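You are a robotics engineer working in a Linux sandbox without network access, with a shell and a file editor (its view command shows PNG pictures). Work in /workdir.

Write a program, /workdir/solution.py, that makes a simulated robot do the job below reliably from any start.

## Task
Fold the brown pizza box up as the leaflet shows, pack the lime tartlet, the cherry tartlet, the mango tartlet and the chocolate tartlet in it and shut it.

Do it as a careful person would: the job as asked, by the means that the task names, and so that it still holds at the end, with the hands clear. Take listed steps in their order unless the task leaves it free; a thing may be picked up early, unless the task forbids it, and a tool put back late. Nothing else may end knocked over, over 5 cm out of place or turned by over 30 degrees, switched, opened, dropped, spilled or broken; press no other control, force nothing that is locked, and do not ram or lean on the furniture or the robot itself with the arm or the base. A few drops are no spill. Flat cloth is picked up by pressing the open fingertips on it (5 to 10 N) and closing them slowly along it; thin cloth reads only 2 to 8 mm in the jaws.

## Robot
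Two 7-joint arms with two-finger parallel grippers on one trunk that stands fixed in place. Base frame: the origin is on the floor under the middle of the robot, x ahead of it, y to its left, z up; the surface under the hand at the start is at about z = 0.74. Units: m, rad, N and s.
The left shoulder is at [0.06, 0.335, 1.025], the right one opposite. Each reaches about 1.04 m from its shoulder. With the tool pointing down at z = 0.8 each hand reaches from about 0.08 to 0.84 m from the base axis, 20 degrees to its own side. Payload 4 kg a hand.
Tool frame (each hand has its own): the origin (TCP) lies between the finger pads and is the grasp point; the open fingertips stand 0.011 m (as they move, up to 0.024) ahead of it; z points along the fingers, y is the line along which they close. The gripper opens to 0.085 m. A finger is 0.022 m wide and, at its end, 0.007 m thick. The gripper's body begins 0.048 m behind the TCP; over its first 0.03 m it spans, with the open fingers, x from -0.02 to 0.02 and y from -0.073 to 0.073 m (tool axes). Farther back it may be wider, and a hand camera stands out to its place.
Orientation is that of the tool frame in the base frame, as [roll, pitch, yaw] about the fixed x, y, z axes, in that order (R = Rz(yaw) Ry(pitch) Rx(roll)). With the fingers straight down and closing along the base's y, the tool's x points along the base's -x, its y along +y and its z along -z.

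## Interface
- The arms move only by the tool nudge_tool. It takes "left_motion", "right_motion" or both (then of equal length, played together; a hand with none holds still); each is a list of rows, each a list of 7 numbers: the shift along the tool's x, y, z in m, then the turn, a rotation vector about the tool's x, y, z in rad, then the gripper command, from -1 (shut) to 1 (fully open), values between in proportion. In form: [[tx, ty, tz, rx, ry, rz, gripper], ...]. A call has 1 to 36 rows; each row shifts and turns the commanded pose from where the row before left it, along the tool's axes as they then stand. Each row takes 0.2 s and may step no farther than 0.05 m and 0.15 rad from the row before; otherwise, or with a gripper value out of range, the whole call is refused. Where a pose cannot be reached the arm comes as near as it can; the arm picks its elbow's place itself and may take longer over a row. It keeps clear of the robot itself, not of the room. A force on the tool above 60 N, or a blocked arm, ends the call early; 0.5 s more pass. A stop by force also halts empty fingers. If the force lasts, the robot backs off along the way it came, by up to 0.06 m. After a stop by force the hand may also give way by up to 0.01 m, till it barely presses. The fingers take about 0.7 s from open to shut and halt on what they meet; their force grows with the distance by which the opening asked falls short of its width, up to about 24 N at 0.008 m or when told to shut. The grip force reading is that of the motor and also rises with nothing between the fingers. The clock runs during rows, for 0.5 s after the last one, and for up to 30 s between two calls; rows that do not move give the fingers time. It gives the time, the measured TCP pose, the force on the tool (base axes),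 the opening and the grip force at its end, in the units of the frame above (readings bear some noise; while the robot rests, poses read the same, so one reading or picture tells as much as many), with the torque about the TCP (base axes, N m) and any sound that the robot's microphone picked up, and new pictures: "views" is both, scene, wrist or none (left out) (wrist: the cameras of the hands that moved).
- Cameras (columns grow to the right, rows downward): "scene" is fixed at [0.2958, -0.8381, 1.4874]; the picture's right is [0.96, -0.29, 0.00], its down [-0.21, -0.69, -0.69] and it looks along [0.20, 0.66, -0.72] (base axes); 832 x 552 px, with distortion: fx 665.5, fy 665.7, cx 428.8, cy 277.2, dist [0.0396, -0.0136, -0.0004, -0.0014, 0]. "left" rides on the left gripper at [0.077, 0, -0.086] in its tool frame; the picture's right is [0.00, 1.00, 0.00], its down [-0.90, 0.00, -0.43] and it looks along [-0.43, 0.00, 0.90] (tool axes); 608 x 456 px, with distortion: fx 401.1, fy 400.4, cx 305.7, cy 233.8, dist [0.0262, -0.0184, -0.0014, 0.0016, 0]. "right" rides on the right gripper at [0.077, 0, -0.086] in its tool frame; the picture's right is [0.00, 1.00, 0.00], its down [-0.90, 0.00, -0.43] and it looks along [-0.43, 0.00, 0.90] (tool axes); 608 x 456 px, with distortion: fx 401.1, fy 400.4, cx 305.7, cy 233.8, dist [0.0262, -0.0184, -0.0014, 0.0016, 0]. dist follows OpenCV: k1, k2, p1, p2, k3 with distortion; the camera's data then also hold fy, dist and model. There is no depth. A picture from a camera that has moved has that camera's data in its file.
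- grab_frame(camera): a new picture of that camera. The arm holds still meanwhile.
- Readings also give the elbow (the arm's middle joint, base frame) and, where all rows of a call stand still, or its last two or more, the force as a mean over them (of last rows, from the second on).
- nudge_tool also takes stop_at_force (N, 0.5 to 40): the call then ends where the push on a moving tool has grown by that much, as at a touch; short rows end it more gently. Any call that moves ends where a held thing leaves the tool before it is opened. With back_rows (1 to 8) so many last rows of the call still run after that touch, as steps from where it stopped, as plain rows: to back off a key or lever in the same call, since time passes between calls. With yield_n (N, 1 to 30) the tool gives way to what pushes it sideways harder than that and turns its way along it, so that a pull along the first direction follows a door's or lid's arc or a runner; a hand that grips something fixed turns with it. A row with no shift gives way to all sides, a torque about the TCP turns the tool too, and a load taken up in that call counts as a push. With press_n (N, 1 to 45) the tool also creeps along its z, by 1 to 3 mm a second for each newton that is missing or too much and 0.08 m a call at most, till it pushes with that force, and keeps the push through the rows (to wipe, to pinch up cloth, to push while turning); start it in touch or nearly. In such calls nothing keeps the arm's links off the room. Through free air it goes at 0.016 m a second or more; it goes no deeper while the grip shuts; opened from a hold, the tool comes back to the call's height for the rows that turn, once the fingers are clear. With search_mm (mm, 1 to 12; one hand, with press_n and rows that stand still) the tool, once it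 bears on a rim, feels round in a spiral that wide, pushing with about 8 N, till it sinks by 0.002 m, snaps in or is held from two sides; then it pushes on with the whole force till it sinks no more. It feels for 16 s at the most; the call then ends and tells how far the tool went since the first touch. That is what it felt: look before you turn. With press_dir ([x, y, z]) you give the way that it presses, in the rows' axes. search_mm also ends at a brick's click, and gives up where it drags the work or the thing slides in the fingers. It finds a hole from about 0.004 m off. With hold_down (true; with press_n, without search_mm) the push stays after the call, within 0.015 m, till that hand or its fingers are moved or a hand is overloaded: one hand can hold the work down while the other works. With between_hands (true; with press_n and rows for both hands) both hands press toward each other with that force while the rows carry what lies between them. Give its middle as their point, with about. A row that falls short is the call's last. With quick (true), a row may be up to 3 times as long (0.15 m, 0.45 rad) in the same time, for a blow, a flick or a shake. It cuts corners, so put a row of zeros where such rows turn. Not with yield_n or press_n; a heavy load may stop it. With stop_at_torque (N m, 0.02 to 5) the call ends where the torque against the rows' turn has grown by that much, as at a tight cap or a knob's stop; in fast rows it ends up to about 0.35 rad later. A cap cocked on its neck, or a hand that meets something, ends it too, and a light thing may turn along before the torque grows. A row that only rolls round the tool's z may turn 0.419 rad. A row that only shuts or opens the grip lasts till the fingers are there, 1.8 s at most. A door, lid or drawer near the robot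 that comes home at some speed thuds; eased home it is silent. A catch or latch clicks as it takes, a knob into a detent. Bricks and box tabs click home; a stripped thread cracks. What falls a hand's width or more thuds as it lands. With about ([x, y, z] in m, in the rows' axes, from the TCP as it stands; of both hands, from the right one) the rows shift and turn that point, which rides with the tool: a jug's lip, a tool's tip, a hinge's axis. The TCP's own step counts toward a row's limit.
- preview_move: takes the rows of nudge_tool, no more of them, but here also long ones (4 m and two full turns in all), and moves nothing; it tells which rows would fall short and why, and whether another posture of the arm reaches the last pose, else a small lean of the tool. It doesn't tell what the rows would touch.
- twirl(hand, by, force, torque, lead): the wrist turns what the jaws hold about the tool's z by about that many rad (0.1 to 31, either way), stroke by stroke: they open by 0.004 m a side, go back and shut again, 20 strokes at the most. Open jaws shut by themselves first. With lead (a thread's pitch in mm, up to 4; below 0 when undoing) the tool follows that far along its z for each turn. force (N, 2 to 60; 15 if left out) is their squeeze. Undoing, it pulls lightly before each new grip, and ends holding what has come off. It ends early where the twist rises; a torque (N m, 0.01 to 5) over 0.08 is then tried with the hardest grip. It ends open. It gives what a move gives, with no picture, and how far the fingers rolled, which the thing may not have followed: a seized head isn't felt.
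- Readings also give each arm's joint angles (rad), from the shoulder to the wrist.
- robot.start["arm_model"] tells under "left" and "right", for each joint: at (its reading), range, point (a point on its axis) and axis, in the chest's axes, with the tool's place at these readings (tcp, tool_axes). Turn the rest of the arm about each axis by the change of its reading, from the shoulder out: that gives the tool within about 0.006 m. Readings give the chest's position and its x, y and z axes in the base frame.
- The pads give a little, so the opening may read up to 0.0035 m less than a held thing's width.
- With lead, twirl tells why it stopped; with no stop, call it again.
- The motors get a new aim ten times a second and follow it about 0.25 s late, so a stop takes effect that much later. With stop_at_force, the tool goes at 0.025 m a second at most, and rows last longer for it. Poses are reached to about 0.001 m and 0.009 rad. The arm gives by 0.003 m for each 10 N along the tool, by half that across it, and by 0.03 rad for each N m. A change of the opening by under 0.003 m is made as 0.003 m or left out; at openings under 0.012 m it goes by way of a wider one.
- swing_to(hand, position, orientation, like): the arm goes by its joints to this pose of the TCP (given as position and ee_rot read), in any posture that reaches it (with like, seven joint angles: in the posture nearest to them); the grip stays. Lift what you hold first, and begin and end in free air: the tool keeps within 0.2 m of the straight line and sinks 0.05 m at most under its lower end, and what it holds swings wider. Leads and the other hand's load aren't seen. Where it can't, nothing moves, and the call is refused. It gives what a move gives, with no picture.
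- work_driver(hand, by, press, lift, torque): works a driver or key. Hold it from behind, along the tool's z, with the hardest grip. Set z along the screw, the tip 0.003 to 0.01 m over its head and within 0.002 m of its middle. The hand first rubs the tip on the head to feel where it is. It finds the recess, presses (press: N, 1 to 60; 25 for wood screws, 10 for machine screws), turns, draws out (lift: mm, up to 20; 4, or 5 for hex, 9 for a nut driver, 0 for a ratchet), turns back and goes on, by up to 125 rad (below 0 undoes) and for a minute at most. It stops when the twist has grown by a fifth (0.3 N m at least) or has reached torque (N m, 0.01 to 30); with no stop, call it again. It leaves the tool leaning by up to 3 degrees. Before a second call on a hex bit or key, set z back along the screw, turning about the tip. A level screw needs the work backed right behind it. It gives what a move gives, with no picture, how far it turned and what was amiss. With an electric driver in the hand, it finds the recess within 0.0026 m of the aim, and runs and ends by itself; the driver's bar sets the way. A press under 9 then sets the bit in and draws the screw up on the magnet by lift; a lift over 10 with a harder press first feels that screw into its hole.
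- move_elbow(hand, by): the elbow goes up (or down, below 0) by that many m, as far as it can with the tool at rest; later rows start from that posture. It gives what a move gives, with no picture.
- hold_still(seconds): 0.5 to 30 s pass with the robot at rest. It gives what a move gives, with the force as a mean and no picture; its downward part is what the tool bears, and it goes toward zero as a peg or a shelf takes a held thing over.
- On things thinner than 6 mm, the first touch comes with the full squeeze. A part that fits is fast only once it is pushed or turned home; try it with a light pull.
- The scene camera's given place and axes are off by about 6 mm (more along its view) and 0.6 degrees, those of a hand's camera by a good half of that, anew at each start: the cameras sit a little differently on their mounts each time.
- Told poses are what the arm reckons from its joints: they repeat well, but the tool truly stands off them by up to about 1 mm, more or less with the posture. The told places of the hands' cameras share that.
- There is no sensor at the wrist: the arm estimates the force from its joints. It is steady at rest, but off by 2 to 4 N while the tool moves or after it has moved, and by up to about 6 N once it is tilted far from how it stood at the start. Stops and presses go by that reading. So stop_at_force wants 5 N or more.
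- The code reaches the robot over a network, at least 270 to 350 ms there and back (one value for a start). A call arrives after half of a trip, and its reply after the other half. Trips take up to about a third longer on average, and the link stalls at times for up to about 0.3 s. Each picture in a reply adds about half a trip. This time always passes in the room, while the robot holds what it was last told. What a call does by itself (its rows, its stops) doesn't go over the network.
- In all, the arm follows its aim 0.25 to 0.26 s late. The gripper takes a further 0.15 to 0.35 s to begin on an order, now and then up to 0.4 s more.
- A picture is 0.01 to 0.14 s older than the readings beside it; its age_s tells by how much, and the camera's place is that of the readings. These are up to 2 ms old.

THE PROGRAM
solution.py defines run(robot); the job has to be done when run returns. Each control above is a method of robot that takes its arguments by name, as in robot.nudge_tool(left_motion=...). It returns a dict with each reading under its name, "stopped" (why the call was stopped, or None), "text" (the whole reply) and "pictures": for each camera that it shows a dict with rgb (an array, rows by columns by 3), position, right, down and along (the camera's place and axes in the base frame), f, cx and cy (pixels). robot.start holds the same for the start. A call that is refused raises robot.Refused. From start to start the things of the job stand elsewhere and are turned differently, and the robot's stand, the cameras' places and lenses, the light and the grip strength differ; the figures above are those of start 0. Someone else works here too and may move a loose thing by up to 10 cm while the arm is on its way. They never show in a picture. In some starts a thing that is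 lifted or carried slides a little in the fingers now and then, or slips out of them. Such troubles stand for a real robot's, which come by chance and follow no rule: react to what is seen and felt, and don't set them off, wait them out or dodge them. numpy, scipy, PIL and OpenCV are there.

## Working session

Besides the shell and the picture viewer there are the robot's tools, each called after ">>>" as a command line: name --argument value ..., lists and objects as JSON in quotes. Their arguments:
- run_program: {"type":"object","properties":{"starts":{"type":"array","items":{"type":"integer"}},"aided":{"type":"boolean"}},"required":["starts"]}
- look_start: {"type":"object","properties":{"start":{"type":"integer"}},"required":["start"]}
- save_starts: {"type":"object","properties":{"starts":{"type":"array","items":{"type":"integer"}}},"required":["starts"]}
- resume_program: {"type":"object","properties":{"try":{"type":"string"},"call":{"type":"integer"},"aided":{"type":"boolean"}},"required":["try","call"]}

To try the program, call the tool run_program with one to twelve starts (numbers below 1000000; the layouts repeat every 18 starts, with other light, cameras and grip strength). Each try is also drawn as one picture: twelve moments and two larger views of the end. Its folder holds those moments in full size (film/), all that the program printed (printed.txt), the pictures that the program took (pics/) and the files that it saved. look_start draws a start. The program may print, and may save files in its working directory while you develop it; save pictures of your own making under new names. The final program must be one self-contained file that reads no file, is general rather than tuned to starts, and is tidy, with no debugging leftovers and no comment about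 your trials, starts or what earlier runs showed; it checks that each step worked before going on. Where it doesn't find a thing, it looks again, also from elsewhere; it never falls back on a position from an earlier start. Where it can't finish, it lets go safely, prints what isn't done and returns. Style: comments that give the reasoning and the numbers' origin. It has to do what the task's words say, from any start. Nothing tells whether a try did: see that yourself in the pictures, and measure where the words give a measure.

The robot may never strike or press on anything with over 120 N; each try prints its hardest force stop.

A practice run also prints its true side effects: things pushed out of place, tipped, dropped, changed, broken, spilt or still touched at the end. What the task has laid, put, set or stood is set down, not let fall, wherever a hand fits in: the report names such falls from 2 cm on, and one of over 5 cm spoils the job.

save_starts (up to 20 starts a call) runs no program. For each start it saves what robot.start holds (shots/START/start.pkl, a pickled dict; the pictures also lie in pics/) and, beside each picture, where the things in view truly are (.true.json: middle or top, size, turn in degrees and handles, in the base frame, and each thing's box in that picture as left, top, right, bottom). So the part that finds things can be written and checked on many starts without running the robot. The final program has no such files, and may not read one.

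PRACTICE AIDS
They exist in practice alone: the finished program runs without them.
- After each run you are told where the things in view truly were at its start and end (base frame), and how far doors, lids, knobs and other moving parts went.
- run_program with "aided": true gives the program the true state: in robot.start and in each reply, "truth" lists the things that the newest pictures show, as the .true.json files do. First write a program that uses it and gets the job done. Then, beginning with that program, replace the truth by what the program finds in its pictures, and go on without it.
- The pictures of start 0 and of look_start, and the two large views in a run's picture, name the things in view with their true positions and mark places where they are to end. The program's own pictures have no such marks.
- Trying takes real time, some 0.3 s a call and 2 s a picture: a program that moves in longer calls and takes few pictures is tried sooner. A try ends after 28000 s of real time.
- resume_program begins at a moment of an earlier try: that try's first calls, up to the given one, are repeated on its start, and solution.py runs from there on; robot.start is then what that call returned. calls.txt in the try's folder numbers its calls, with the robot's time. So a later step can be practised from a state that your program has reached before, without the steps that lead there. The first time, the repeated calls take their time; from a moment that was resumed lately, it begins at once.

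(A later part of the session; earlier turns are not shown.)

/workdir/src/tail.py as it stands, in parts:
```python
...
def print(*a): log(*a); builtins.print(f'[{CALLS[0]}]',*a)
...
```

```bash
cd /workdir; cat /tmp/t4.out; sed -n '/STEP 11/,$p' runs/069_start11/log.txt | cut -c1-230 | grep -v "look_out" | sed 's/fw=[0-9.]* iw=[0-9.]* //; s/lfe=89.5 //; s/rfe=89.5 //' | sed -n '12,42p'; ls runs/069_start11/pics | grep png | tail -52 | head -12
```

```text
weak 061_start0/pics/003_right.png chocolate [ 659.  -378.    98.6   44.7]
064_start15/048_left.png mango None [728.  358.   71.4  38.5]
weak 067_start3/pics/191_left.png mango [626.5 327.   85.5  43.2]
067_start3/228_right.png mango [ 919. -274.    0.] None
559 326 [0.3 0.3] [2.5 1.3] [61.6 81.2 96.3]
[134] 502s raise_lid<attempt:1209 l[ -0.  -34.5 107.5] F[-0.8 -1.4  1.2] r[ -0.8 344.5 201.9] F[ 0.8 -0.5  4. ]
[135] 507s shoot<shoot_box:685 l[ 551.9 -202.5  240.3] F[ 1.   0.  -0.5] r[545.7 133.  318.8] F[ 1.3 -2.1  1.2]
[135]   refine 0.96 [549.7  73.6  -0.8] {'back': np.float64(41.4), 'lid': np.float64(17.7)}
[135]   LOOK box[549.7  73.6  -0.8] err[ 1.7 -1.4] yaw-1.0 back=41.4/None lid=17.7/15.5 bias-1.3 | llw=94.7 ls=88.8 l=15.5 lf=66.1 rlw=94.6 wt=84.6
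[135] END 11 507s box[549.7  73.6  -0.8] err[ 1.7 -1.4] yaw-1.0 back=41.4/None lid=17.7/15.5
[135] STEP 12 pack the tartlets
[136] 512s pick<pack_one:802 l[429.1 429.1 260.1] F[-2.   0.4  0.4] r[ 545.6 -133.2  319.2] F[1.7 1.  1.5]
[137] 517s shoot<pick:685 l[429.4 429.4 260. ] F[-1.8 -0.3 -0.1] r[ 485.4 -337.4   67.5] F[-0.9  4.6  0.2] g85.3/0.0
[138] 519s pick<pack_one:818 l[429.4 429.2 260. ] F[-1.8 -0.3  0.1] r[ 485.7 -336.3   55.3] F[0.5 3.  0.4] g70.3/0.0
[139] 522s pick<pack_one:819 l[429.4 429.2 260. ] F[-1.7 -0.4  0. ] r[ 485.7 -336.7    6.9] F[1.6 1.2 0.4] g70.3/0.1
[140] 524s pick<pack_one:826 l[429.4 429.2 259.9] F[-1.7 -0.4 -0.1] r[ 486.3 -336.5    6.7] F[1.3 2.5 3.5] g56.5/0.1
[141] 527s pick<pack_one:826 l[429.4 429.2 260. ] F[-1.6 -0.3 -0.2] r[ 486.  -336.3    7.5] F[0.  3.6 3. ] g53.6/0.1 stopped in row 4 (right hand): the held thing left the tool; the commanded pose is now the measured one
[142] 529s pick<pack_one:826 l[429.4 429.2 259.9] F[-1.6 -0.4  0. ] r[ 486.  -336.3    7.8] F[0.  3.5 3.1] g54.8/0.1
[143] 532s pick<pack_one:826 l[429.4 429.2 259.9] F[-1.7 -0.3 -0.1] r[ 486.  -336.3    7.9] F[1.6 3.6 1.9] g48.7/0.0 stopped in row 4 (right hand): the held thing left the tool; the commanded pose is now the measured one
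[144] 534s pick<pack_one:826 l[429.4 429.2 260. ] F[-1.7 -0.4 -0.1] r[ 485.8 -336.3    8.6] F[1.8 3.7 1.9] g53.1/0.2
[145] 536s pick<pack_one:826 l[429.4 429.2 260. ] F[-1.6 -0.5  0. ] r[ 485.7 -336.2    8.7] F[1.4 3.9 2.1] g51.2/0.1 stopped in row 4 (right hand): the held thing left the tool; the commanded pose is now the measured one
[146] 538s pick<pack_one:826 l[429.4 429.2 260. ] F[-1.8 -0.5 -0.1] r[ 485.6 -336.2    8.6] F[1.6 3.9 1.8] g50.4/0.0
[147] 540s pick<pack_one:826 l[429.4 429.2 259.9] F[-1.9 -0.5 -0.1] r[ 485.7 -336.2    8.2] F[1.5 3.8 1.9] g46.8/2.4
[147]   trouble: the cherry tartlet is not in the fingers
[148] 542s withdraw<attempt:230 l[429.5 429.1 259.9] F[-1.7  0.  -0.3] r[ 452.9 -336.7  130.9] F[0.1 2.1 1.9] g46.8/2.5
[149] 546s shoot<shoot_box:685 l[ 551.4 -204.   240.2] F[-0.8 -1.1  0.2] r[546.2 133.3 320.6] F[ 1.5 -1.2  2.1] g31.9/26.3
[149]   refine 0.99 [549.7  73.5  -0.9] {}
[149]   LOOK box[549.7  73.5  -0.9] err[ 1.7 -1.5] yaw-1.0 bias-1.3 | llw=94.7 ls=88.8 l=15.5 lf=66.1 rlw=94.6 wt=84.6
[150] 552s pick<pack_one:802 l[430.6 430.1 260.3] F[-1.5 -0.6 -1. ] r[ 546.2 -133.3  320.5] F[1.3 2.4 2.3] g31.9/26.1
[151] 556s shoot<pick:685 l[430.8 430.  260.3] F[-1.4 -0.7 -1. ] r[ 484.  -335.7   66.8] F[1.3 2.2 1.1] g85.3/0.0 heard: thud
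[152] 559s pick<pack_one:813 l[430.8 429.9 260.2] F[-1.  -0.4 -0.7] r[ 484.  -335.2  256.5] F[0.9 3.9 2.6] g85.3/0.2
[157] 578s shoot<shoot_box:685 l[ 551.7 -203.8  240.1] F[ 2.2 -0.1 -0.2] r[547.2 134.2 320.1] F[ 2.  -1.   1.4]
[157]   trouble: not in sight: the cherry tartlet
[158] 580s withdraw<attempt:230 l[ 551.8 -203.9  239.9] F[ 2.3 -0.1 -0.2] r[546.9 134.4 320.1] F[ 2.  -1.2  1.4]
[159] 582s shoot<shoot_box:685 l[ 551.7 -203.7  240.3] F[0.5 0.1 0.5] r[546.7 133.3 320.2] F[ 1.9 -1.7  1.3]
[159]   refine 0.98 [549.6  74.3  -0.8] {}
081_left.png
081_right.png
106_left.png
106_right.png
124_left.png
124_right.png
141_left.png
141_right.png
157_left.png
157_right.png
171_left.png
171_right.png
```

```bash
cd /workdir; for s in 13 1; do echo == $s; sed -n '/STEP 13/,/trouble/p' runs/069_start$s/log.txt | python3 -c "
import sys,re
prev=''
for l in sys.stdin:
    l=l.rstrip()
    if 'PEEK' in l:
        print(prev,' '.join(re.findall(r'\b(?:bw|l|lf)=[-0-9.]+',l)),l[l.rindex('['):]); prev=''
    else:
        if prev: print(prev)
        prev=re.sub(r'\d+s \S+','',l)[:200]
print(prev)"; done
```

```text
== 13
[191] STEP 13 shut the lid
[192]  l[  0.5 360.1 278.3] F[1.4 1.7 1.1] r[ -0.5 -99.3  99.8] F[ 0.1  0.6 -3. ]
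[193]  l[  0.6 325.4 151.9] F[ 2.2  0.2 -0.9] r[ -3.4 -98.   38.1] F[-0.6  0.6 -2. ]
[194]  l[  0.6 155.6  62.8] F[0.4 0.2 0.6] r[ -3.2 -98.4  38.3] F[-0.6  0.7 -2. ] bw=47.6 l=16.3 lf=66.2 [-0.2  5.1]
[196]  l[  0.4 136.7  74.6] F[ 2.6 -0.7  0.6] r[ -3.1 -98.4  38.3] F[-1.7  1.3 -2.2] bw=60.4 l=16.6 lf=66.2 [-0.2  5.1]
[198]  l[  0.1 121.   81.2] F[ 1.6 -0.3 -1.5] r[ -3.1 -98.5  38.4] F[-1.6  1.2 -2.3] bw=70.9 l=18.4 lf=66.2 [-0.2  4.1]
[200]  l[  0.  104.5  83.6] F[ 2.4  0.6 -0.3] r[ -2.9 -98.6  38.3] F[-1.8  1.8 -2.2] bw=80.4 l=20.4 lf=66.2 [-0.2  4.1]
[202]  l[-0.3 88.3 82.9] F[ 2.4 -0.   0.3] r[ -3.  -98.5  38.4] F[-1.9  2.  -2.1] bw=90.5 l=22.9 lf=66.2 [-0.2  5.1]
[204]  l[-0.4 79.8 81.6] F[ 1.8 -1.7 -1.2] r[ -2.9 -98.9  38.3] F[-1.3  4.3 -2. ] bw=90.6 l=32.7 lf=66.2 [-0.2  4.1]
[206]  l[-0.4 75.9 78.8] F[ 0.7 -2.7 -0.2] r[ -2.9 -98.8  38.3] F[-1.4  4.9 -1.6] bw=90.6 l=38.5 lf=66.2 [-0.2  4.1]
[208]  l[-0.3 71.8 75.5] F[ 1.1 -3.3 -0.4] r[ -2.9 -98.9  38.3] F[-1.5  4.9 -1.5] bw=90.6 l=45.3 lf=66.2 [-0.2  4.1]
[210]  l[-0.2 68.4 72.3] F[ 1.7 -3.  -0.9] r[ -2.9 -98.9  38.4] F[-1.5  5.1 -1.5] bw=90.6 l=50.4 lf=66.2 [-0.2  4.1]
[212]  l[-0.2 65.7 69.1] F[-0.  -2.5 -1.6] r[ -3.  -98.9  38.4] F[-1.5  5.  -1.7] bw=90.6 l=56.5 lf=66.2 [-0.2  4.1]
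[214]  l[-0.8 62.8 64.6] F[-1.2 -1.8 -1.8] r[ -3.  -98.8  38.4] F[-1.2  4.8 -1.8] bw=90.6 l=62.9 lf=66.2 [-0.2  4.1]
[216]  l[-0.9 62.9 64.7] F[-0.2 -1.1 -1.9] r[  -0.2 -140.7   70.3] F[-0.4 -0.1  0.5] bw=90.6 l=62.8 lf=66.2 [-0.2  4.1]
[218]  l[-0.9 62.8 64.7] F[-0.1 -0.3 -1.4] r[  -0.2 -150.2  110.4] F[ 0.9 -0.8 -1.1] bw=90.6 l=62.9 lf=66.2 [-0.2  4.1]
[220]  l[-0.8 60.  62.7] F[ 0.3 -0.6 -1.5] r[  -0.2 -150.1  110.1] F[ 1.  -0.1 -1.3] bw=90.6 l=66.4 lf=66.2 [-0.2  2.1]
[222]  l[-0.5 55.5 60.5] F[ 1.1  0.4 -1.9] r[  -0.2 -150.1  110.2] F[ 1.1 -0.  -1.3] bw=90.6 l=70.0 lf=66.2 [-0.2  1.1]
[224]  l[-0.4 55.7 60.4] F[ 1.2  1.  -1.7] r[  -0.2 -100.5   92.9] F[-1.2 -0.4 -1.6] bw=90.5 l=70.1 lf=66.2 [-0.2  1.1]
[226]  l[-1.3 56.1 58.8] F[ 1.2 -4.1 -4.9] r[ -0.8 -91.3  86.7] F[-1.2  8.2 -2.6] bw=89.0 l=73.2 lf=94.2 [-0.2  0.1]
[228]  l[-0.9 49.6 55. ] F[ 1.9 -3.9 -4.7] r[ -0.9 -93.   64. ] F[-0.1  4.4 -1.8] bw=86.0 l=83.3 lf=95.4 [-0.2  0.1]
[230]  l[-1.6 46.1 51.1] F[ 0.6 -2.2 -4.2] r[ -0.7 -94.1  47.3] F[-0.2  5.3 -1.8] bw=86.6 l=88.2 lf=95.7 [-0.2  1.1]
[232]  l[-1.7 45.8 51.3] F[ 0.7  0.1 -2.5] r[  -0.6 -120.9  100. ] F[-0.7  0.3 -0.5] bw=86.9 l=88.1 lf=89.4 [-0.2  1.1]
[234]  l[-1.7 46.  51.2] F[ 1.1  0.1 -3. ] r[ -0.7 -68.   79.9] F[-0.  -0.1 -0.4] bw=86.6 l=88.4 lf=89.0 [-0.2  1.1]
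[236]  l[-1.4 45.9 50.4] F[0.5 1.  0.2] r[ -0.7 -67.9  46.1] F[-0.8 -0.1 -4. ] bw=87.1 l=93.5 lf=86.0 [-0.2  1.1]
[238]  l[ -0.7 179.8 130.5] F[1.4 2.  0.1] r[ -0.7 -68.   45.9] F[-0.3  0.2 -3.5] bw=87.1 l=93.6 lf=86.0 [-0.2  1.1]
[240]  l[ -0.4 179.5 129.8] F[ 1.2  1.7 -0.2] r[ -0.7 -67.9  45.9] F[-0.5  0.1 -3.1]
[241]  l[ -0.4 179.5 129.8] F[ 1.   1.9 -0.2] r[ -0.4 -80.1 130.1] F[-0.9 -0.6  1.2] bw=87.1 l=93.6 lf=86.0 [-0.2  1.1]
[243]  l[ -0.4 179.5 129.9] F[ 1.   1.7 -0.1] r[ -0.4 -79.9 129.5] F[-0.9 -0.8  1.3]
[244]  l[541.2 130.9 320.1] F[ 1.7  0.9 -0.4] r[ 545.6 -206.2  239.7] F[ 0.4  0.3 -1.5]
[244]   refine 0.97 [543.2 -75.9   0.7] {'lid': np.float64(91.3)}
[244]   LOOK box[543.2 -75.9   0.7] err[-0.8 -0.9] yaw1.0 lid=91.3/93.6 bias0.5 | bw=87.1 fw=89.4 iw=96.3 llw=93.8 ls=89.2 l=93.6 lf=86.0 rlw=93.3 rs=89.2 wt=82.7
[244] END 13  -75.9   0.7] err[-0.8 -0.9] yaw1.0 back=88.0/87.1 lid=91.3/93.6
[244] finished
== 1
[180] STEP 13 shut the lid
[181]  l[  0.4 360.4 279.7] F[-1.3  1.1  2.1] r[  0.4 -99.1  99.4] F[ 0.1 -0.  -0.2]
[182]  l[  0.7 325.1 152.5] F[-1.6 -0.3  3.1] r[ -1.4 -98.6  43.5] F[-1.   1.8 -7.2]
[183]  l[  0.6 155.3  62.4] F[-1.4 -0.2  3.5] r[ -1.5 -98.7  43.4] F[-0.8  1.8 -7.3] bw=46.9 l=15.3 lf=65.8 [ 1.4 -0.4]
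[185]  l[ -0.1 137.   74.9] F[-2.  -1.1  5.6] r[ -1.6 -98.9  43.4] F[-0.9  2.1 -7. ] bw=59.6 l=15.4 lf=65.8 [0.4 3.6]
[187]  l[  0.2 121.2  80.6] F[-1.9 -1.   0.6] r[ -2.6 -98.2  39.6] F[-1.1 -0.1  0.9] bw=70.3 l=17.2 lf=65.8 [0.4 3.6]
[189]  l[ -0.1 104.9  83.1] F[-2.7  0.5  0.8] r[ -2.7 -98.5  39.5] F[-1.4  0.4  1.4] bw=80.3 l=19.3 lf=65.8 [0.4 3.6]
[191]  l[-0.4 88.7 82.1] F[ 0.1 -1.3  1.9] r[ -2.7 -98.4  39.5] F[-1.4  0.3  1.4] bw=90.6 l=21.6 lf=65.8 [0.4 3.6]
[193]  l[-0.1 80.5 80.5] F[-2.4 -2.2  1.6] r[ -2.6 -98.9  39.1] F[-0.9  1.6  1.7] bw=90.6 l=31.3 lf=65.8 [0.4 2.6]
[195]  l[ 0.3 76.4 78.4] F[-1.4 -4.4  2. ] r[ -2.6 -98.9  39.2] F[-1.1  2.1  1.8] bw=90.6 l=37.0 lf=65.8 [0.4 2.6]
[197]  l[ 0.3 72.7 75.5] F[-1.7 -3.2 -2.3] r[ -2.6 -98.9  39.2] F[-1.3  1.9  1.8] bw=90.6 l=43.2 lf=65.8 [0.4 2.6]
[199]  l[-0.3 69.2 71.6] F[-3.3 -1.4 -0.2] r[ -2.6 -98.8  39.2] F[-1.3  1.9  1.9] bw=90.6 l=50.0 lf=65.8 [0.4 3.6]
[201]  l[-0.2 66.5 68. ] F[-4.1 -1.  -0.9] r[ -2.6 -98.7  39.2] F[-1.2  1.8  1.8] bw=90.6 l=55.9 lf=65.8 [0.4 3.6]
[203]  l[-0.6 64.  63.9] F[-3.2 -0.8  1.2] r[ -2.7 -98.6  39.2] F[-1.1  1.5  1.9] bw=90.6 l=62.4 lf=65.8 [0.4 3.6]
[205]  l[-0.7 63.8 63.9] F[-2.7 -0.7  1.6] r[  -0.7 -139.8   70.8] F[-1.2 -1.2  0.5] bw=90.6 l=62.6 lf=65.8 [0.4 3.6]
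[207]  l[-0.7 63.9 63.8] F[-2.1 -0.1  1.8] r[   0.1 -150.3  110.6] F[-0.1  0.  -0.2] bw=90.6 l=62.7 lf=65.8 [0.4 3.6]
[209]  l[-0.3 61.6 61.4] F[0.1 0.6 0.1] r[   0.1 -150.3  110.6] F[-0.  -0.1 -0.2] bw=90.6 l=67.0 lf=65.8 [0.4 1.6]
[211]  l[-0.6 57.1 59. ] F[-1.3 -0.2 -1.6] r[   0.1 -150.3  110.6] F[-0.1 -0.1 -0.2] bw=90.6 l=70.4 lf=65.8 [0.4 0.6]
[213]  l[-0.7 57.  58.8] F[-1.2  0.4 -1.5] r[  -0.9 -100.2   93.4] F[-1.2  0.7 -0.7] bw=90.6 l=70.5 lf=65.8 [0.4 0.6]
[215]  l[-1.5 55.3 57.3] F[-0.5 -1.4 -1.9] r[ -1.  -90.6  87.2] F[-0.2  3.8 -1.5] bw=87.3 l=78.3 lf=66.0 [ 0.4 -0.4]
[217]  l[-1.6 50.4 52.5] F[-0.9 -2.5 -4. ] r[ -0.7 -91.8  65.1] F[ 0.9  4.1 -1.3] bw=86.4 l=86.3 lf=59.1 [ 0.4 -0.4]
[219]  l[-1.8 46.5 49.1] F[-0.9 -0.6 -2.5] r[ -0.4 -92.8  50.9] F[ 0.5  4.1 -6.4] bw=86.8 l=90.5 lf=25.6 [0.4 0.6]
[221]  l[-2.3 45.9 50.1] F[-3.1  1.  -2.9] r[  -0.3 -119.9  100.8] F[-0.3  1.3  0.4] bw=87.1 l=89.1 lf=39.1 [0.4 0.6]
[223]  l[-2.2 46.  50.2] F[-1.6  1.1 -2.8] r[ -1.1 -67.9  80.4] F[-1.2 -0.2 -0.7] bw=87.0 l=89.1 lf=39.8 [0.4 0.6]
[225]  l[-1.4 46.9 48.9] F[-0.5 -0.5  0.5] r[ -0.2 -68.5  51. ] F[ 1.5  1.9 -9.9] bw=86.9 l=92.0 lf=-2.8 [0.4 0.6]
[227]  l[ -0.  180.1 129.6] F[-0.4  1.3  2.4] r[  0.1 -68.4  50.5] F[ 1.2  2.2 -9.2] bw=87.0 l=92.2 lf=-8.5 [0.4 0.6]
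[229]  l[ -0.2 180.1 129.6] F[-0.1  0.8  2.7] r[  0.1 -68.4  50.3] F[ 1.   1.9 -8.2]
[230]  l[ -0.1 179.9 129.5] F[0.6 0.7 2.1] r[ -0.5 -80.1 130.7] F[-0.4  1.6  0.3] bw=83.9 l=71.4 lf=12.1 [0.4 0.6]
[232]  l[ -0.  179.9 129.5] F[0.6 0.8 2.2] r[ -0.2 -79.9 130.2] F[-0.6  1.4  0.3]
[233]  l[495.6 110.  319.8] F[-2.9  0.3  1.7] r[ 500.1 -226.4  240.7] F[1.1 0.5 0.3]
[233]   refine 0.96 [498.3 -95.8   0.8] {'lid': np.float64(58.6)}
[233]   LOOK box[498.3 -95.8   0.8] err[-0.7  0.2] yaw1.0 lid=58.6/56.4 bias0.2 | bw=51.5 fw=89.4 iw=95.9 llw=94.5 ls=89.0 l=56.4 lf=12.4 rlw=94.3 rs=89.0 wt=83.1
[233]   trouble: the lid does not stay shut
```

```bash
cd /workdir; ls; ls runs | tail -20; wc -l src/*.py
```

```text
__pycache__
dev
pics
runs
shots
solution.py
src
src_bak6
start0
062_start7
063_start1
064_start0
064_start1
064_start15
064_start5
065_start5
066_start15
067_start1
067_start11
067_start3
067_start4
068_start1
068_start11
068_start13
068_start7
069_start1
069_start11
069_start13
069_start7
    0 src/p0.py
   74 src/p1.py
  157 src/p2.py
  230 src/p3.py
   78 src/p4.py
  116 src/p5.py
  684 src/p6.py
   16 src/t1.py
   22 src/t2.py
   76 src/tail.py
 1453 total
```

```bash
cd /workdir; cat src/p1.py src/p2.py
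```

```text
from contextlib import suppress

import cv2
import numpy as np
from scipy.spatial import KDTree
from scipy.spatial.transform import Rotation

X, Y, Z = np.eye(3)
TABLE_Z = 0.74          # m, from the task
HANDS = ('left', 'right')


class Trouble(Exception):
    """A step did not go as it should."""


# --------------------------------------------------------------------------- geometry

def vec(*values):
    return np.array(values, float)


def unit(v):
    return np.asarray(v, float) / np.linalg.norm(v)


def sind(angle):
    return np.sin(np.radians(angle))


def cosd(angle):
    return np.cos(np.radians(angle))


def turned(axis, angle):
    """Matrix of a turn by `angle` degrees about a unit axis."""
    return cv2.Rodrigues(np.asarray(axis, float) * np.radians(angle))[0]


def tool_axes(along, camera):
    """Tool frame whose fingers point `along` and whose camera stands out toward `camera`."""
    z = unit(along)
    x = unit(camera - z * (camera @ z))
    return np.column_stack([x, np.cross(z, x), z])


class Frame:
    """A frame that lies on the table top, in mm and degrees.

    With hand = -1 its y axis is mirrored, so that one set of paths serves for a lid on either side.
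    """

    def __init__(self, x=0.0, y=0.0, yaw=0.0, hand=1):
        self.pose, self.hand = vec(x, y, yaw), hand
        self.axes = turned(Z, yaw) @ np.diag([1, hand, 1])
        self.origin = vec(x, y, 0)

    def to_room(self, points):
        return np.asarray(points, float) @ self.axes.T + self.origin

    def from_room(self, points):
        return (np.asarray(points, float) - self.origin) @ self.axes

    def shifted(self, by):
        return Frame(*self.to_room(by)[:2], self.pose[2], self.hand)


ROOM = Frame()          # the base frame in mm, with z counted from the table top


def in_mm(position):
    """A position as the robot tells it, in the room frame."""
    return (np.asarray(position, float) - TABLE_Z * Z) * 1000


# --------------------------------------------------------------------------- the arms

SHOULDERS = {'left': vec(60, 335, 285), 'right': vec(60, -335, 285)}
WRIST = 333             # from the fingertips back to the wrist's middle
REACH = 690             # from shoulder to wrist; the arm is straight at 735 and jerks near that
POSTURE = [-0.5, 0.2, -0.9, 1.5, 0.1, 1.5, 2.7]     # elbow out; the last joint has room for a quarter turn


def tip_ahead(gap):
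    """How far the fingertips stand ahead of the TCP (mm): the fingers swing on a linkage."""
    return np.interp(gap, [0, 12, 25, 40, 55.6, 71, 85], [23.8, 24.4, 23.8, 22.3, 19.8, 15.8, 10.7])


class Way:
    """A waypoint of the fingertips; what is left out stays as it was.

    along: where the fingers point; camera: the side to which the hand camera stands out;
    push: the force (N) that the fingertips are to exert there; rows: least number of 0.2 s rows.
    """

    def __init__(self, tip=None, along=None, camera=None, gap=None, push=None, rows=1):
        self.tip, self.along, self.camera = tip, along, camera
        self.gap, self.push, self.rows = gap, push, rows


class Arms:
    """Moves both hands along waypoints that are given in `self.frame`."""

    def __init__(self, robot):
        self.robot, self.reply, self.frame = robot, robot.start, ROOM
        self.model = robot.start['arm_model']
        self.gap = {hand: self.opening(hand) for hand in HANDS}
        self.heard = ''
        self.forget_aim()

    def forget_aim(self):
        """At the start, and after a call that ends early, the command is where the hands stand."""
        self.aim = {hand: self.measured(hand) for hand in HANDS}    # the pose last commanded
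        self.goal = dict(self.aim)                                  # the same without the allowance for a push
        self.push = {hand: np.zeros(3) for hand in HANDS}

    def measured(self, hand):
        return (in_mm(self.reply[hand + '_position']),
                Rotation.from_euler('xyz', self.reply[hand + '_ee_rot']).as_matrix())

    def opening(self, hand):
        return self.reply[hand + '_finger_gap'] * 1000

    def tip(self, hand):
        tcp, axes = self.measured(hand)
        return self.frame.from_room(tcp + axes[:, 2] * tip_ahead(self.opening(hand)))

    def force(self, hand):
        """The force that the hand exerts."""
        return -np.array(self.reply[hand + '_ft_force']) @ self.frame.axes

    def give(self, hand, force):
        """Shift (mm) and turn (rad) by which the arm yields to a force at the fingertips.

        Commanding that much beyond a contact makes the arm a spring that exerts the force. The joints
        yield by 1 and 2 mrad per N m (shoulder and elbow, wrist); the rest is the task's 0.3 mm/N along
        the tool and half that across it.
        """
        model = self.model[hand]
        turn, shift, points, axes = np.eye(3), np.zeros(3), [], []
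        for point, axis, at, now in zip(np.array(model['point']), np.array(model['axis']), model['at'],
                                        self.reply[hand + '_joint angles']):
            points.append(turn @ point + shift)
            axes.append(turn @ unit(axis))
            joint = turned(unit(axis), np.degrees(now - at))
            turn, shift = turn @ joint, shift + turn @ (point - joint @ point)
        tcp, along = turn @ model['tcp'] + shift, turn @ model['tool_axes'][2]
        jacobian = np.vstack([np.cross(axes, tcp - np.array(points)).T, np.transpose(axes)])
        moment = np.cross(along * tip_ahead(0) / 1000, force)
        yields = jacobian @ (vec(1, 1, 1, 1, 2, 2, 2) * 1e-3 * (jacobian.T @ np.r_[force, moment]))
        return yields[:3] * 1000 + 0.15 * (force + along * (along @ force)), yields[3:] + 0.015 * moment

    def plan(self, hand, ways, step):
        """The commanded pose and opening of each row."""
        (tcp, axes), (goal, wanted), gap = self.aim[hand], self.goal[hand], self.gap[hand]
        tip, push, rows = goal + wanted[:, 2] * tip_ahead(gap), self.push[hand], []
        for way in ways:
            gap = gap if way.gap is None else way.gap
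            if way.tip is not None:
                tip, push = self.frame.to_room(way.tip), np.zeros(3)
            if way.push is not None:
                push = self.frame.axes @ way.push
            wanted = tool_axes(wanted[:, 2] if way.along is None else self.frame.axes @ way.along,
                               wanted[:, 0] if way.camera is None else self.frame.axes @ way.camera)
            goal = tip - wanted[:, 2] * tip_ahead(gap)
            shift, turn = self.give(hand, push)
            end, end_axes = goal + shift, Rotation.from_rotvec(turn).as_matrix() @ wanted
            swing = Rotation.from_matrix(axes.T @ end_axes).as_rotvec()
            count = max(way.rows, int(np.ceil(max(np.linalg.norm(end - tcp) / step, np.linalg.norm(swing) / 0.14))))
            rows += [(tcp + (end - tcp) * part, axes @ Rotation.from_rotvec(swing * part).as_matrix(), gap)
                     for part in np.arange(1, count + 1) / count]
            tcp, axes = end, end_axes
        self.goal[hand], self.push[hand] = (goal, wanted), push
        return rows

    def move(self, paths, step=30, **options):
        """Plays the waypoints of one hand or both, at no more than `step` mm a row."""
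        plans = {hand: self.plan(hand, ways, step) for hand, ways in paths.items()}
        count = max(map(len, plans.values()))
        for first in range(0, count, 36):
            motions = {}
            for hand, plan in plans.items():
                rows = motions[hand + '_motion'] = []
                for index in range(first, min(first + 36, count)):
                    (tcp, axes), (end, end_axes, gap) = self.aim[hand], plan[min(index, len(plan) - 1)]
                    row = [*(end - tcp) @ axes / 1000, *Rotation.from_matrix(axes.T @ end_axes).as_rotvec(),
                           np.clip(gap / 42.5 - 1, -1, 1)]
                    rows.append([float(value) for value in row])
                    self.aim[hand], self.gap[hand] = (end, end_axes), gap
            self.reply = self.robot.nudge_tool(**motions, **options)
            self.heard += ''.join(line for line in self.reply['text'].splitlines() if 'heard' in line)
            short = [hand for hand in plans if hand + ' hand out of reach' in self.reply['text']]
            if self.reply['stopped'] or short:
                self.forget_aim()
                raise Trouble('a move ended early (%s)' % (self.reply['stopped'] or 'out of reach'))

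    def travel(self, paths, **options):
        """A move through free air. Where it comes to rest shows how far the command has crept from what was reckoned."""
        self.move({hand: ways + [Way()] for hand, ways in paths.items()}, step=45, **options)
        for hand in paths:
            tcp, axes = self.aim[hand]
            self.aim[hand] = (tcp + 0.6 * (self.measured(hand)[0] - tcp), axes)     # the rest may be the joints' friction

    def wait(self, seconds):
        self.reply = self.robot.hold_still(seconds=seconds)

    def swing(self, hand, tip):
        """Brings a hand, pointing down, to a place by its joints, in the posture that leaves its wrist free to turn."""
        self.reply = self.robot.swing_to(hand=hand, position=list((tip + tip_ahead(0) * Z) / 1000 + TABLE_Z * Z),
                                         orientation=[np.pi, 0, np.pi], like=POSTURE)
        self.forget_aim()

    def overreach(self, hand, tip, along=-Z):
        """By how much (a level vector) the wrist would stand too far from the shoulder."""
        arm = self.frame.to_room(tip) - WRIST * unit(self.frame.axes @ along) - SHOULDERS[hand]
        level = arm * vec(1, 1, 0)
        return max(np.linalg.norm(level) - np.sqrt(max(REACH ** 2 - arm[2] ** 2, 0)), 0) * unit(level) @ self.frame.axes

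    def nearest(self, hand, tip, along=-Z):
        """The place nearest to `tip`, at its height, that the hand can reach."""
        return tip - self.overreach(hand, tip, along)

    def withdraw(self, height):
        """Draws both hands back along their fingers, the way they came, until they are that high."""
        paths = {}
        for hand in HANDS:
            tip, along = self.tip(hand), self.measured(hand)[1][:, 2] @ self.frame.axes
            back = np.clip((height - tip[2]) / max(-along[2], 0.1), 0, 150)
            paths[hand] = [Way(tip - min(back, 4) * along, rows=2), Way(self.nearest(hand, tip - back * along, along))]
        self.move(paths)
```

```bash
cd /workdir; cat src/p5.py
```

```text
# --------------------------------------------------------------------------- paths of a finger on the card

# The shut fingers act as one peg. Its tip reaches 11 mm to the camera's side and the opposite one
# (the narrow sides), and 7 mm, higher up 12.5 mm, to the flat sides. Card yields at about 0.22 N m a
# crease, bends back by 15 degrees without a trace, and keeps 0.6 of a fold that is held for 8 s.
CREASE_MOMENT = 220     # N mm
KEPT = 0.6


class Fold:
    """A flat panel that a narrow side of the peg folds up by its free edge."""

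    def __init__(self, crease, out, length, camera, lift):
        self.crease, self.out, self.length = vec(*crease, MID), out, length
        self.camera, self.lift = camera, lift      # lift: the force (N) at the edge that folds the panel

    def radial(self, angle):
        return cosd(angle) * self.out + sind(angle) * Z

    def normal(self, angle):
        return -sind(angle) * self.out + cosd(angle) * Z

    def angle_at(self, rise):
        return np.degrees(np.arcsin(rise / self.length))

    def way(self, angle, push=None, rows=1, depth=0, lean=0, off=0):
        """The peg, leaning outward, against the panel at that angle, its tip `depth` past the edge."""
        along = -Z * cosd(lean) - self.out * sind(lean)
        edge = self.crease + self.length * self.radial(angle) - MID * self.normal(angle) + off * self.out
        corner = edge + depth * (along if angle + lean < 90 else -self.radial(angle))
        return Way(corner - 11 * self.normal(90 - lean), along, self.camera, 0, push, rows)

    def angle_under(self, tip, lean):
        """The angle of the panel on which the leaning peg's corner rests."""
        arm = tip + 11 * self.normal(90 - lean) - self.crease
        return np.degrees(np.arctan2(arm[2], arm @ self.out) + MID / np.hypot(arm[2], arm @ self.out))


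def holding(place, lean, push, camera=-X):
    """Waypoints above the card, and from there down onto it, for the hand that holds the box."""
    along = unit(-Z - lean)
    axes = tool_axes(along, camera)
    tip = vec(*place, CARD + 11 * abs(axes[2, 0]) + 5 * abs(axes[2, 1]))
    return [Way(vec(*place, 100), along, camera, 0), Way(tip + 8 * Z)], [Way(tip, rows=2), Way(push=push, rows=3)]


def in_nooks(across):
    """Two pegs that cage the flat blank; for each its place, its way out of that, and its push.

    One stands in the corner between a front ear and the inner wall, the other one in the notch between
    the opposite back ear and its wing. They press lightly on the table, so as not to ride over the card.
    """
    toward = unit(vec(-217 * across, 307, 0))
    return ((vec(99.3 * across, -157, 0), vec(0.7 * across, -0.7, 0), 2 * toward - 5 * Z),
            (vec(-118 * across, 150.3, 0), vec(-1.4 * across, 0.6, 0), -2 * toward - 5 * Z))


# The same for pushing the folded box away from the robot, by its far side and its far wing.
INSIDE_FAR_WALLS = ((vec(79, -20, 12), -1.5 * X, 0 * Z), (vec(73, 243, 12), -1.5 * X, 0 * Z))


def around_ear(across, end, angle):
    """The upright peg on an ear's outer face, 36 mm from its crease and low down, where the side stays upright."""
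    radial = cosd(angle) * end * Y - sind(angle) * across * X
    normal = -sind(angle) * end * Y - cosd(angle) * across * X
    peg = vec(11, 9, 0) * np.clip(4 * normal, -1, 1)
    return Way(vec(93 * across, 93.3 * end, 9) + 36 * radial - MID * normal - peg, -Z, -X, 0)


def over_front(angle, radius, push=None, rows=2):
    """The peg on the inner wall, `angle` from upright, as that rolls over the standing front wall.

    The two creases of the wall's top share the turn unevenly; `top` is the first one's measured part.
    """
    top = np.interp(angle, [0, 90, 130, 150, 165, 180], [0, 66, 88, 93, 85, 70])
    radial, normal = vec(0, sind(angle), cosd(angle)), vec(0, cosd(angle), -sind(angle))
    touch = vec(0, -96.6, 44.2) + 6.9 * vec(0, sind(top), cosd(top)) + radius * radial - MID * normal
    lean = np.interp(angle, [120, 160], [0, 0.1])
    push = CREASE_MOMENT / (radius + 3) * normal if push is None else vec(0, *push)
    return Way(touch + vec(0, np.interp(angle, [70, 90], [-11, 11]), -11 * lean), -Z - lean * Y, Y, 0, push, rows)


def at_foot(wall, turn, height, push, rows=2):
    """The peg against the foot of the inner wall (at y = `wall`), turned from a narrow side (0) to a flat one (90)."""
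    tip = vec(0, wall + 11 * cosd(turn) + 12.5 * sind(turn), height)
    return Way(tip, -Z - 0.12 * Y, turned(Z, turn) @ Y, 0, vec(0, *push), rows)


def lid_axes(slope):
    """Along the lid, and out of its inner face, when it has come that far from lying flat."""
    return vec(0, cosd(slope), sind(slope)), vec(0, -sind(slope), cosd(slope))


def lid_point(back, lid, distance):
    """A point on the lid's middle line and mid thickness, that far from its crease."""
    return vec(0, 96.8, MID) + 43 * lid_axes(back)[0] + distance * lid_axes(back + lid)[0]


def on_lid(back, lid, distance, lean, force=None, drag=0.0, rows=1):
    """The peg, leaning away from the box, with its tip against the lid's outer face."""
    along, inward = lid_axes(back + lid)
    if force is None:
        force = CREASE_MOMENT / (distance + np.interp(back, [80, 90], [30, 0]))
    # As the lid comes over, the touch wanders from the peg's bulge to its tip's far corner.
    peg = np.interp(back + lid + lean - 90, [0, 35, 80, 100], [12.5, 7, 7, -7]) * vec(0, -cosd(lean), sind(lean))
    return Way(lid_point(back, lid, distance) - MID * inward - peg, vec(0, -sind(lean), -cosd(lean)), -X, 0,
               force * (inward + drag * along), rows)


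def on_flap(slope, flap, rest, off=0, rows=2):
    """The peg's narrow side against the flap of the closing lid, 23 mm from its crease."""
    radial, inward = lid_axes(slope + flap)
    touch = lid_point(90, slope - 90, 182.9) + 23 * radial - (MID + off) * inward
    return Way(touch - 11 * lid_axes(20)[0], -lid_axes(20)[1], Y, 0, inward * np.interp(flap, [rest, 100], [0, 6]), rows)
```

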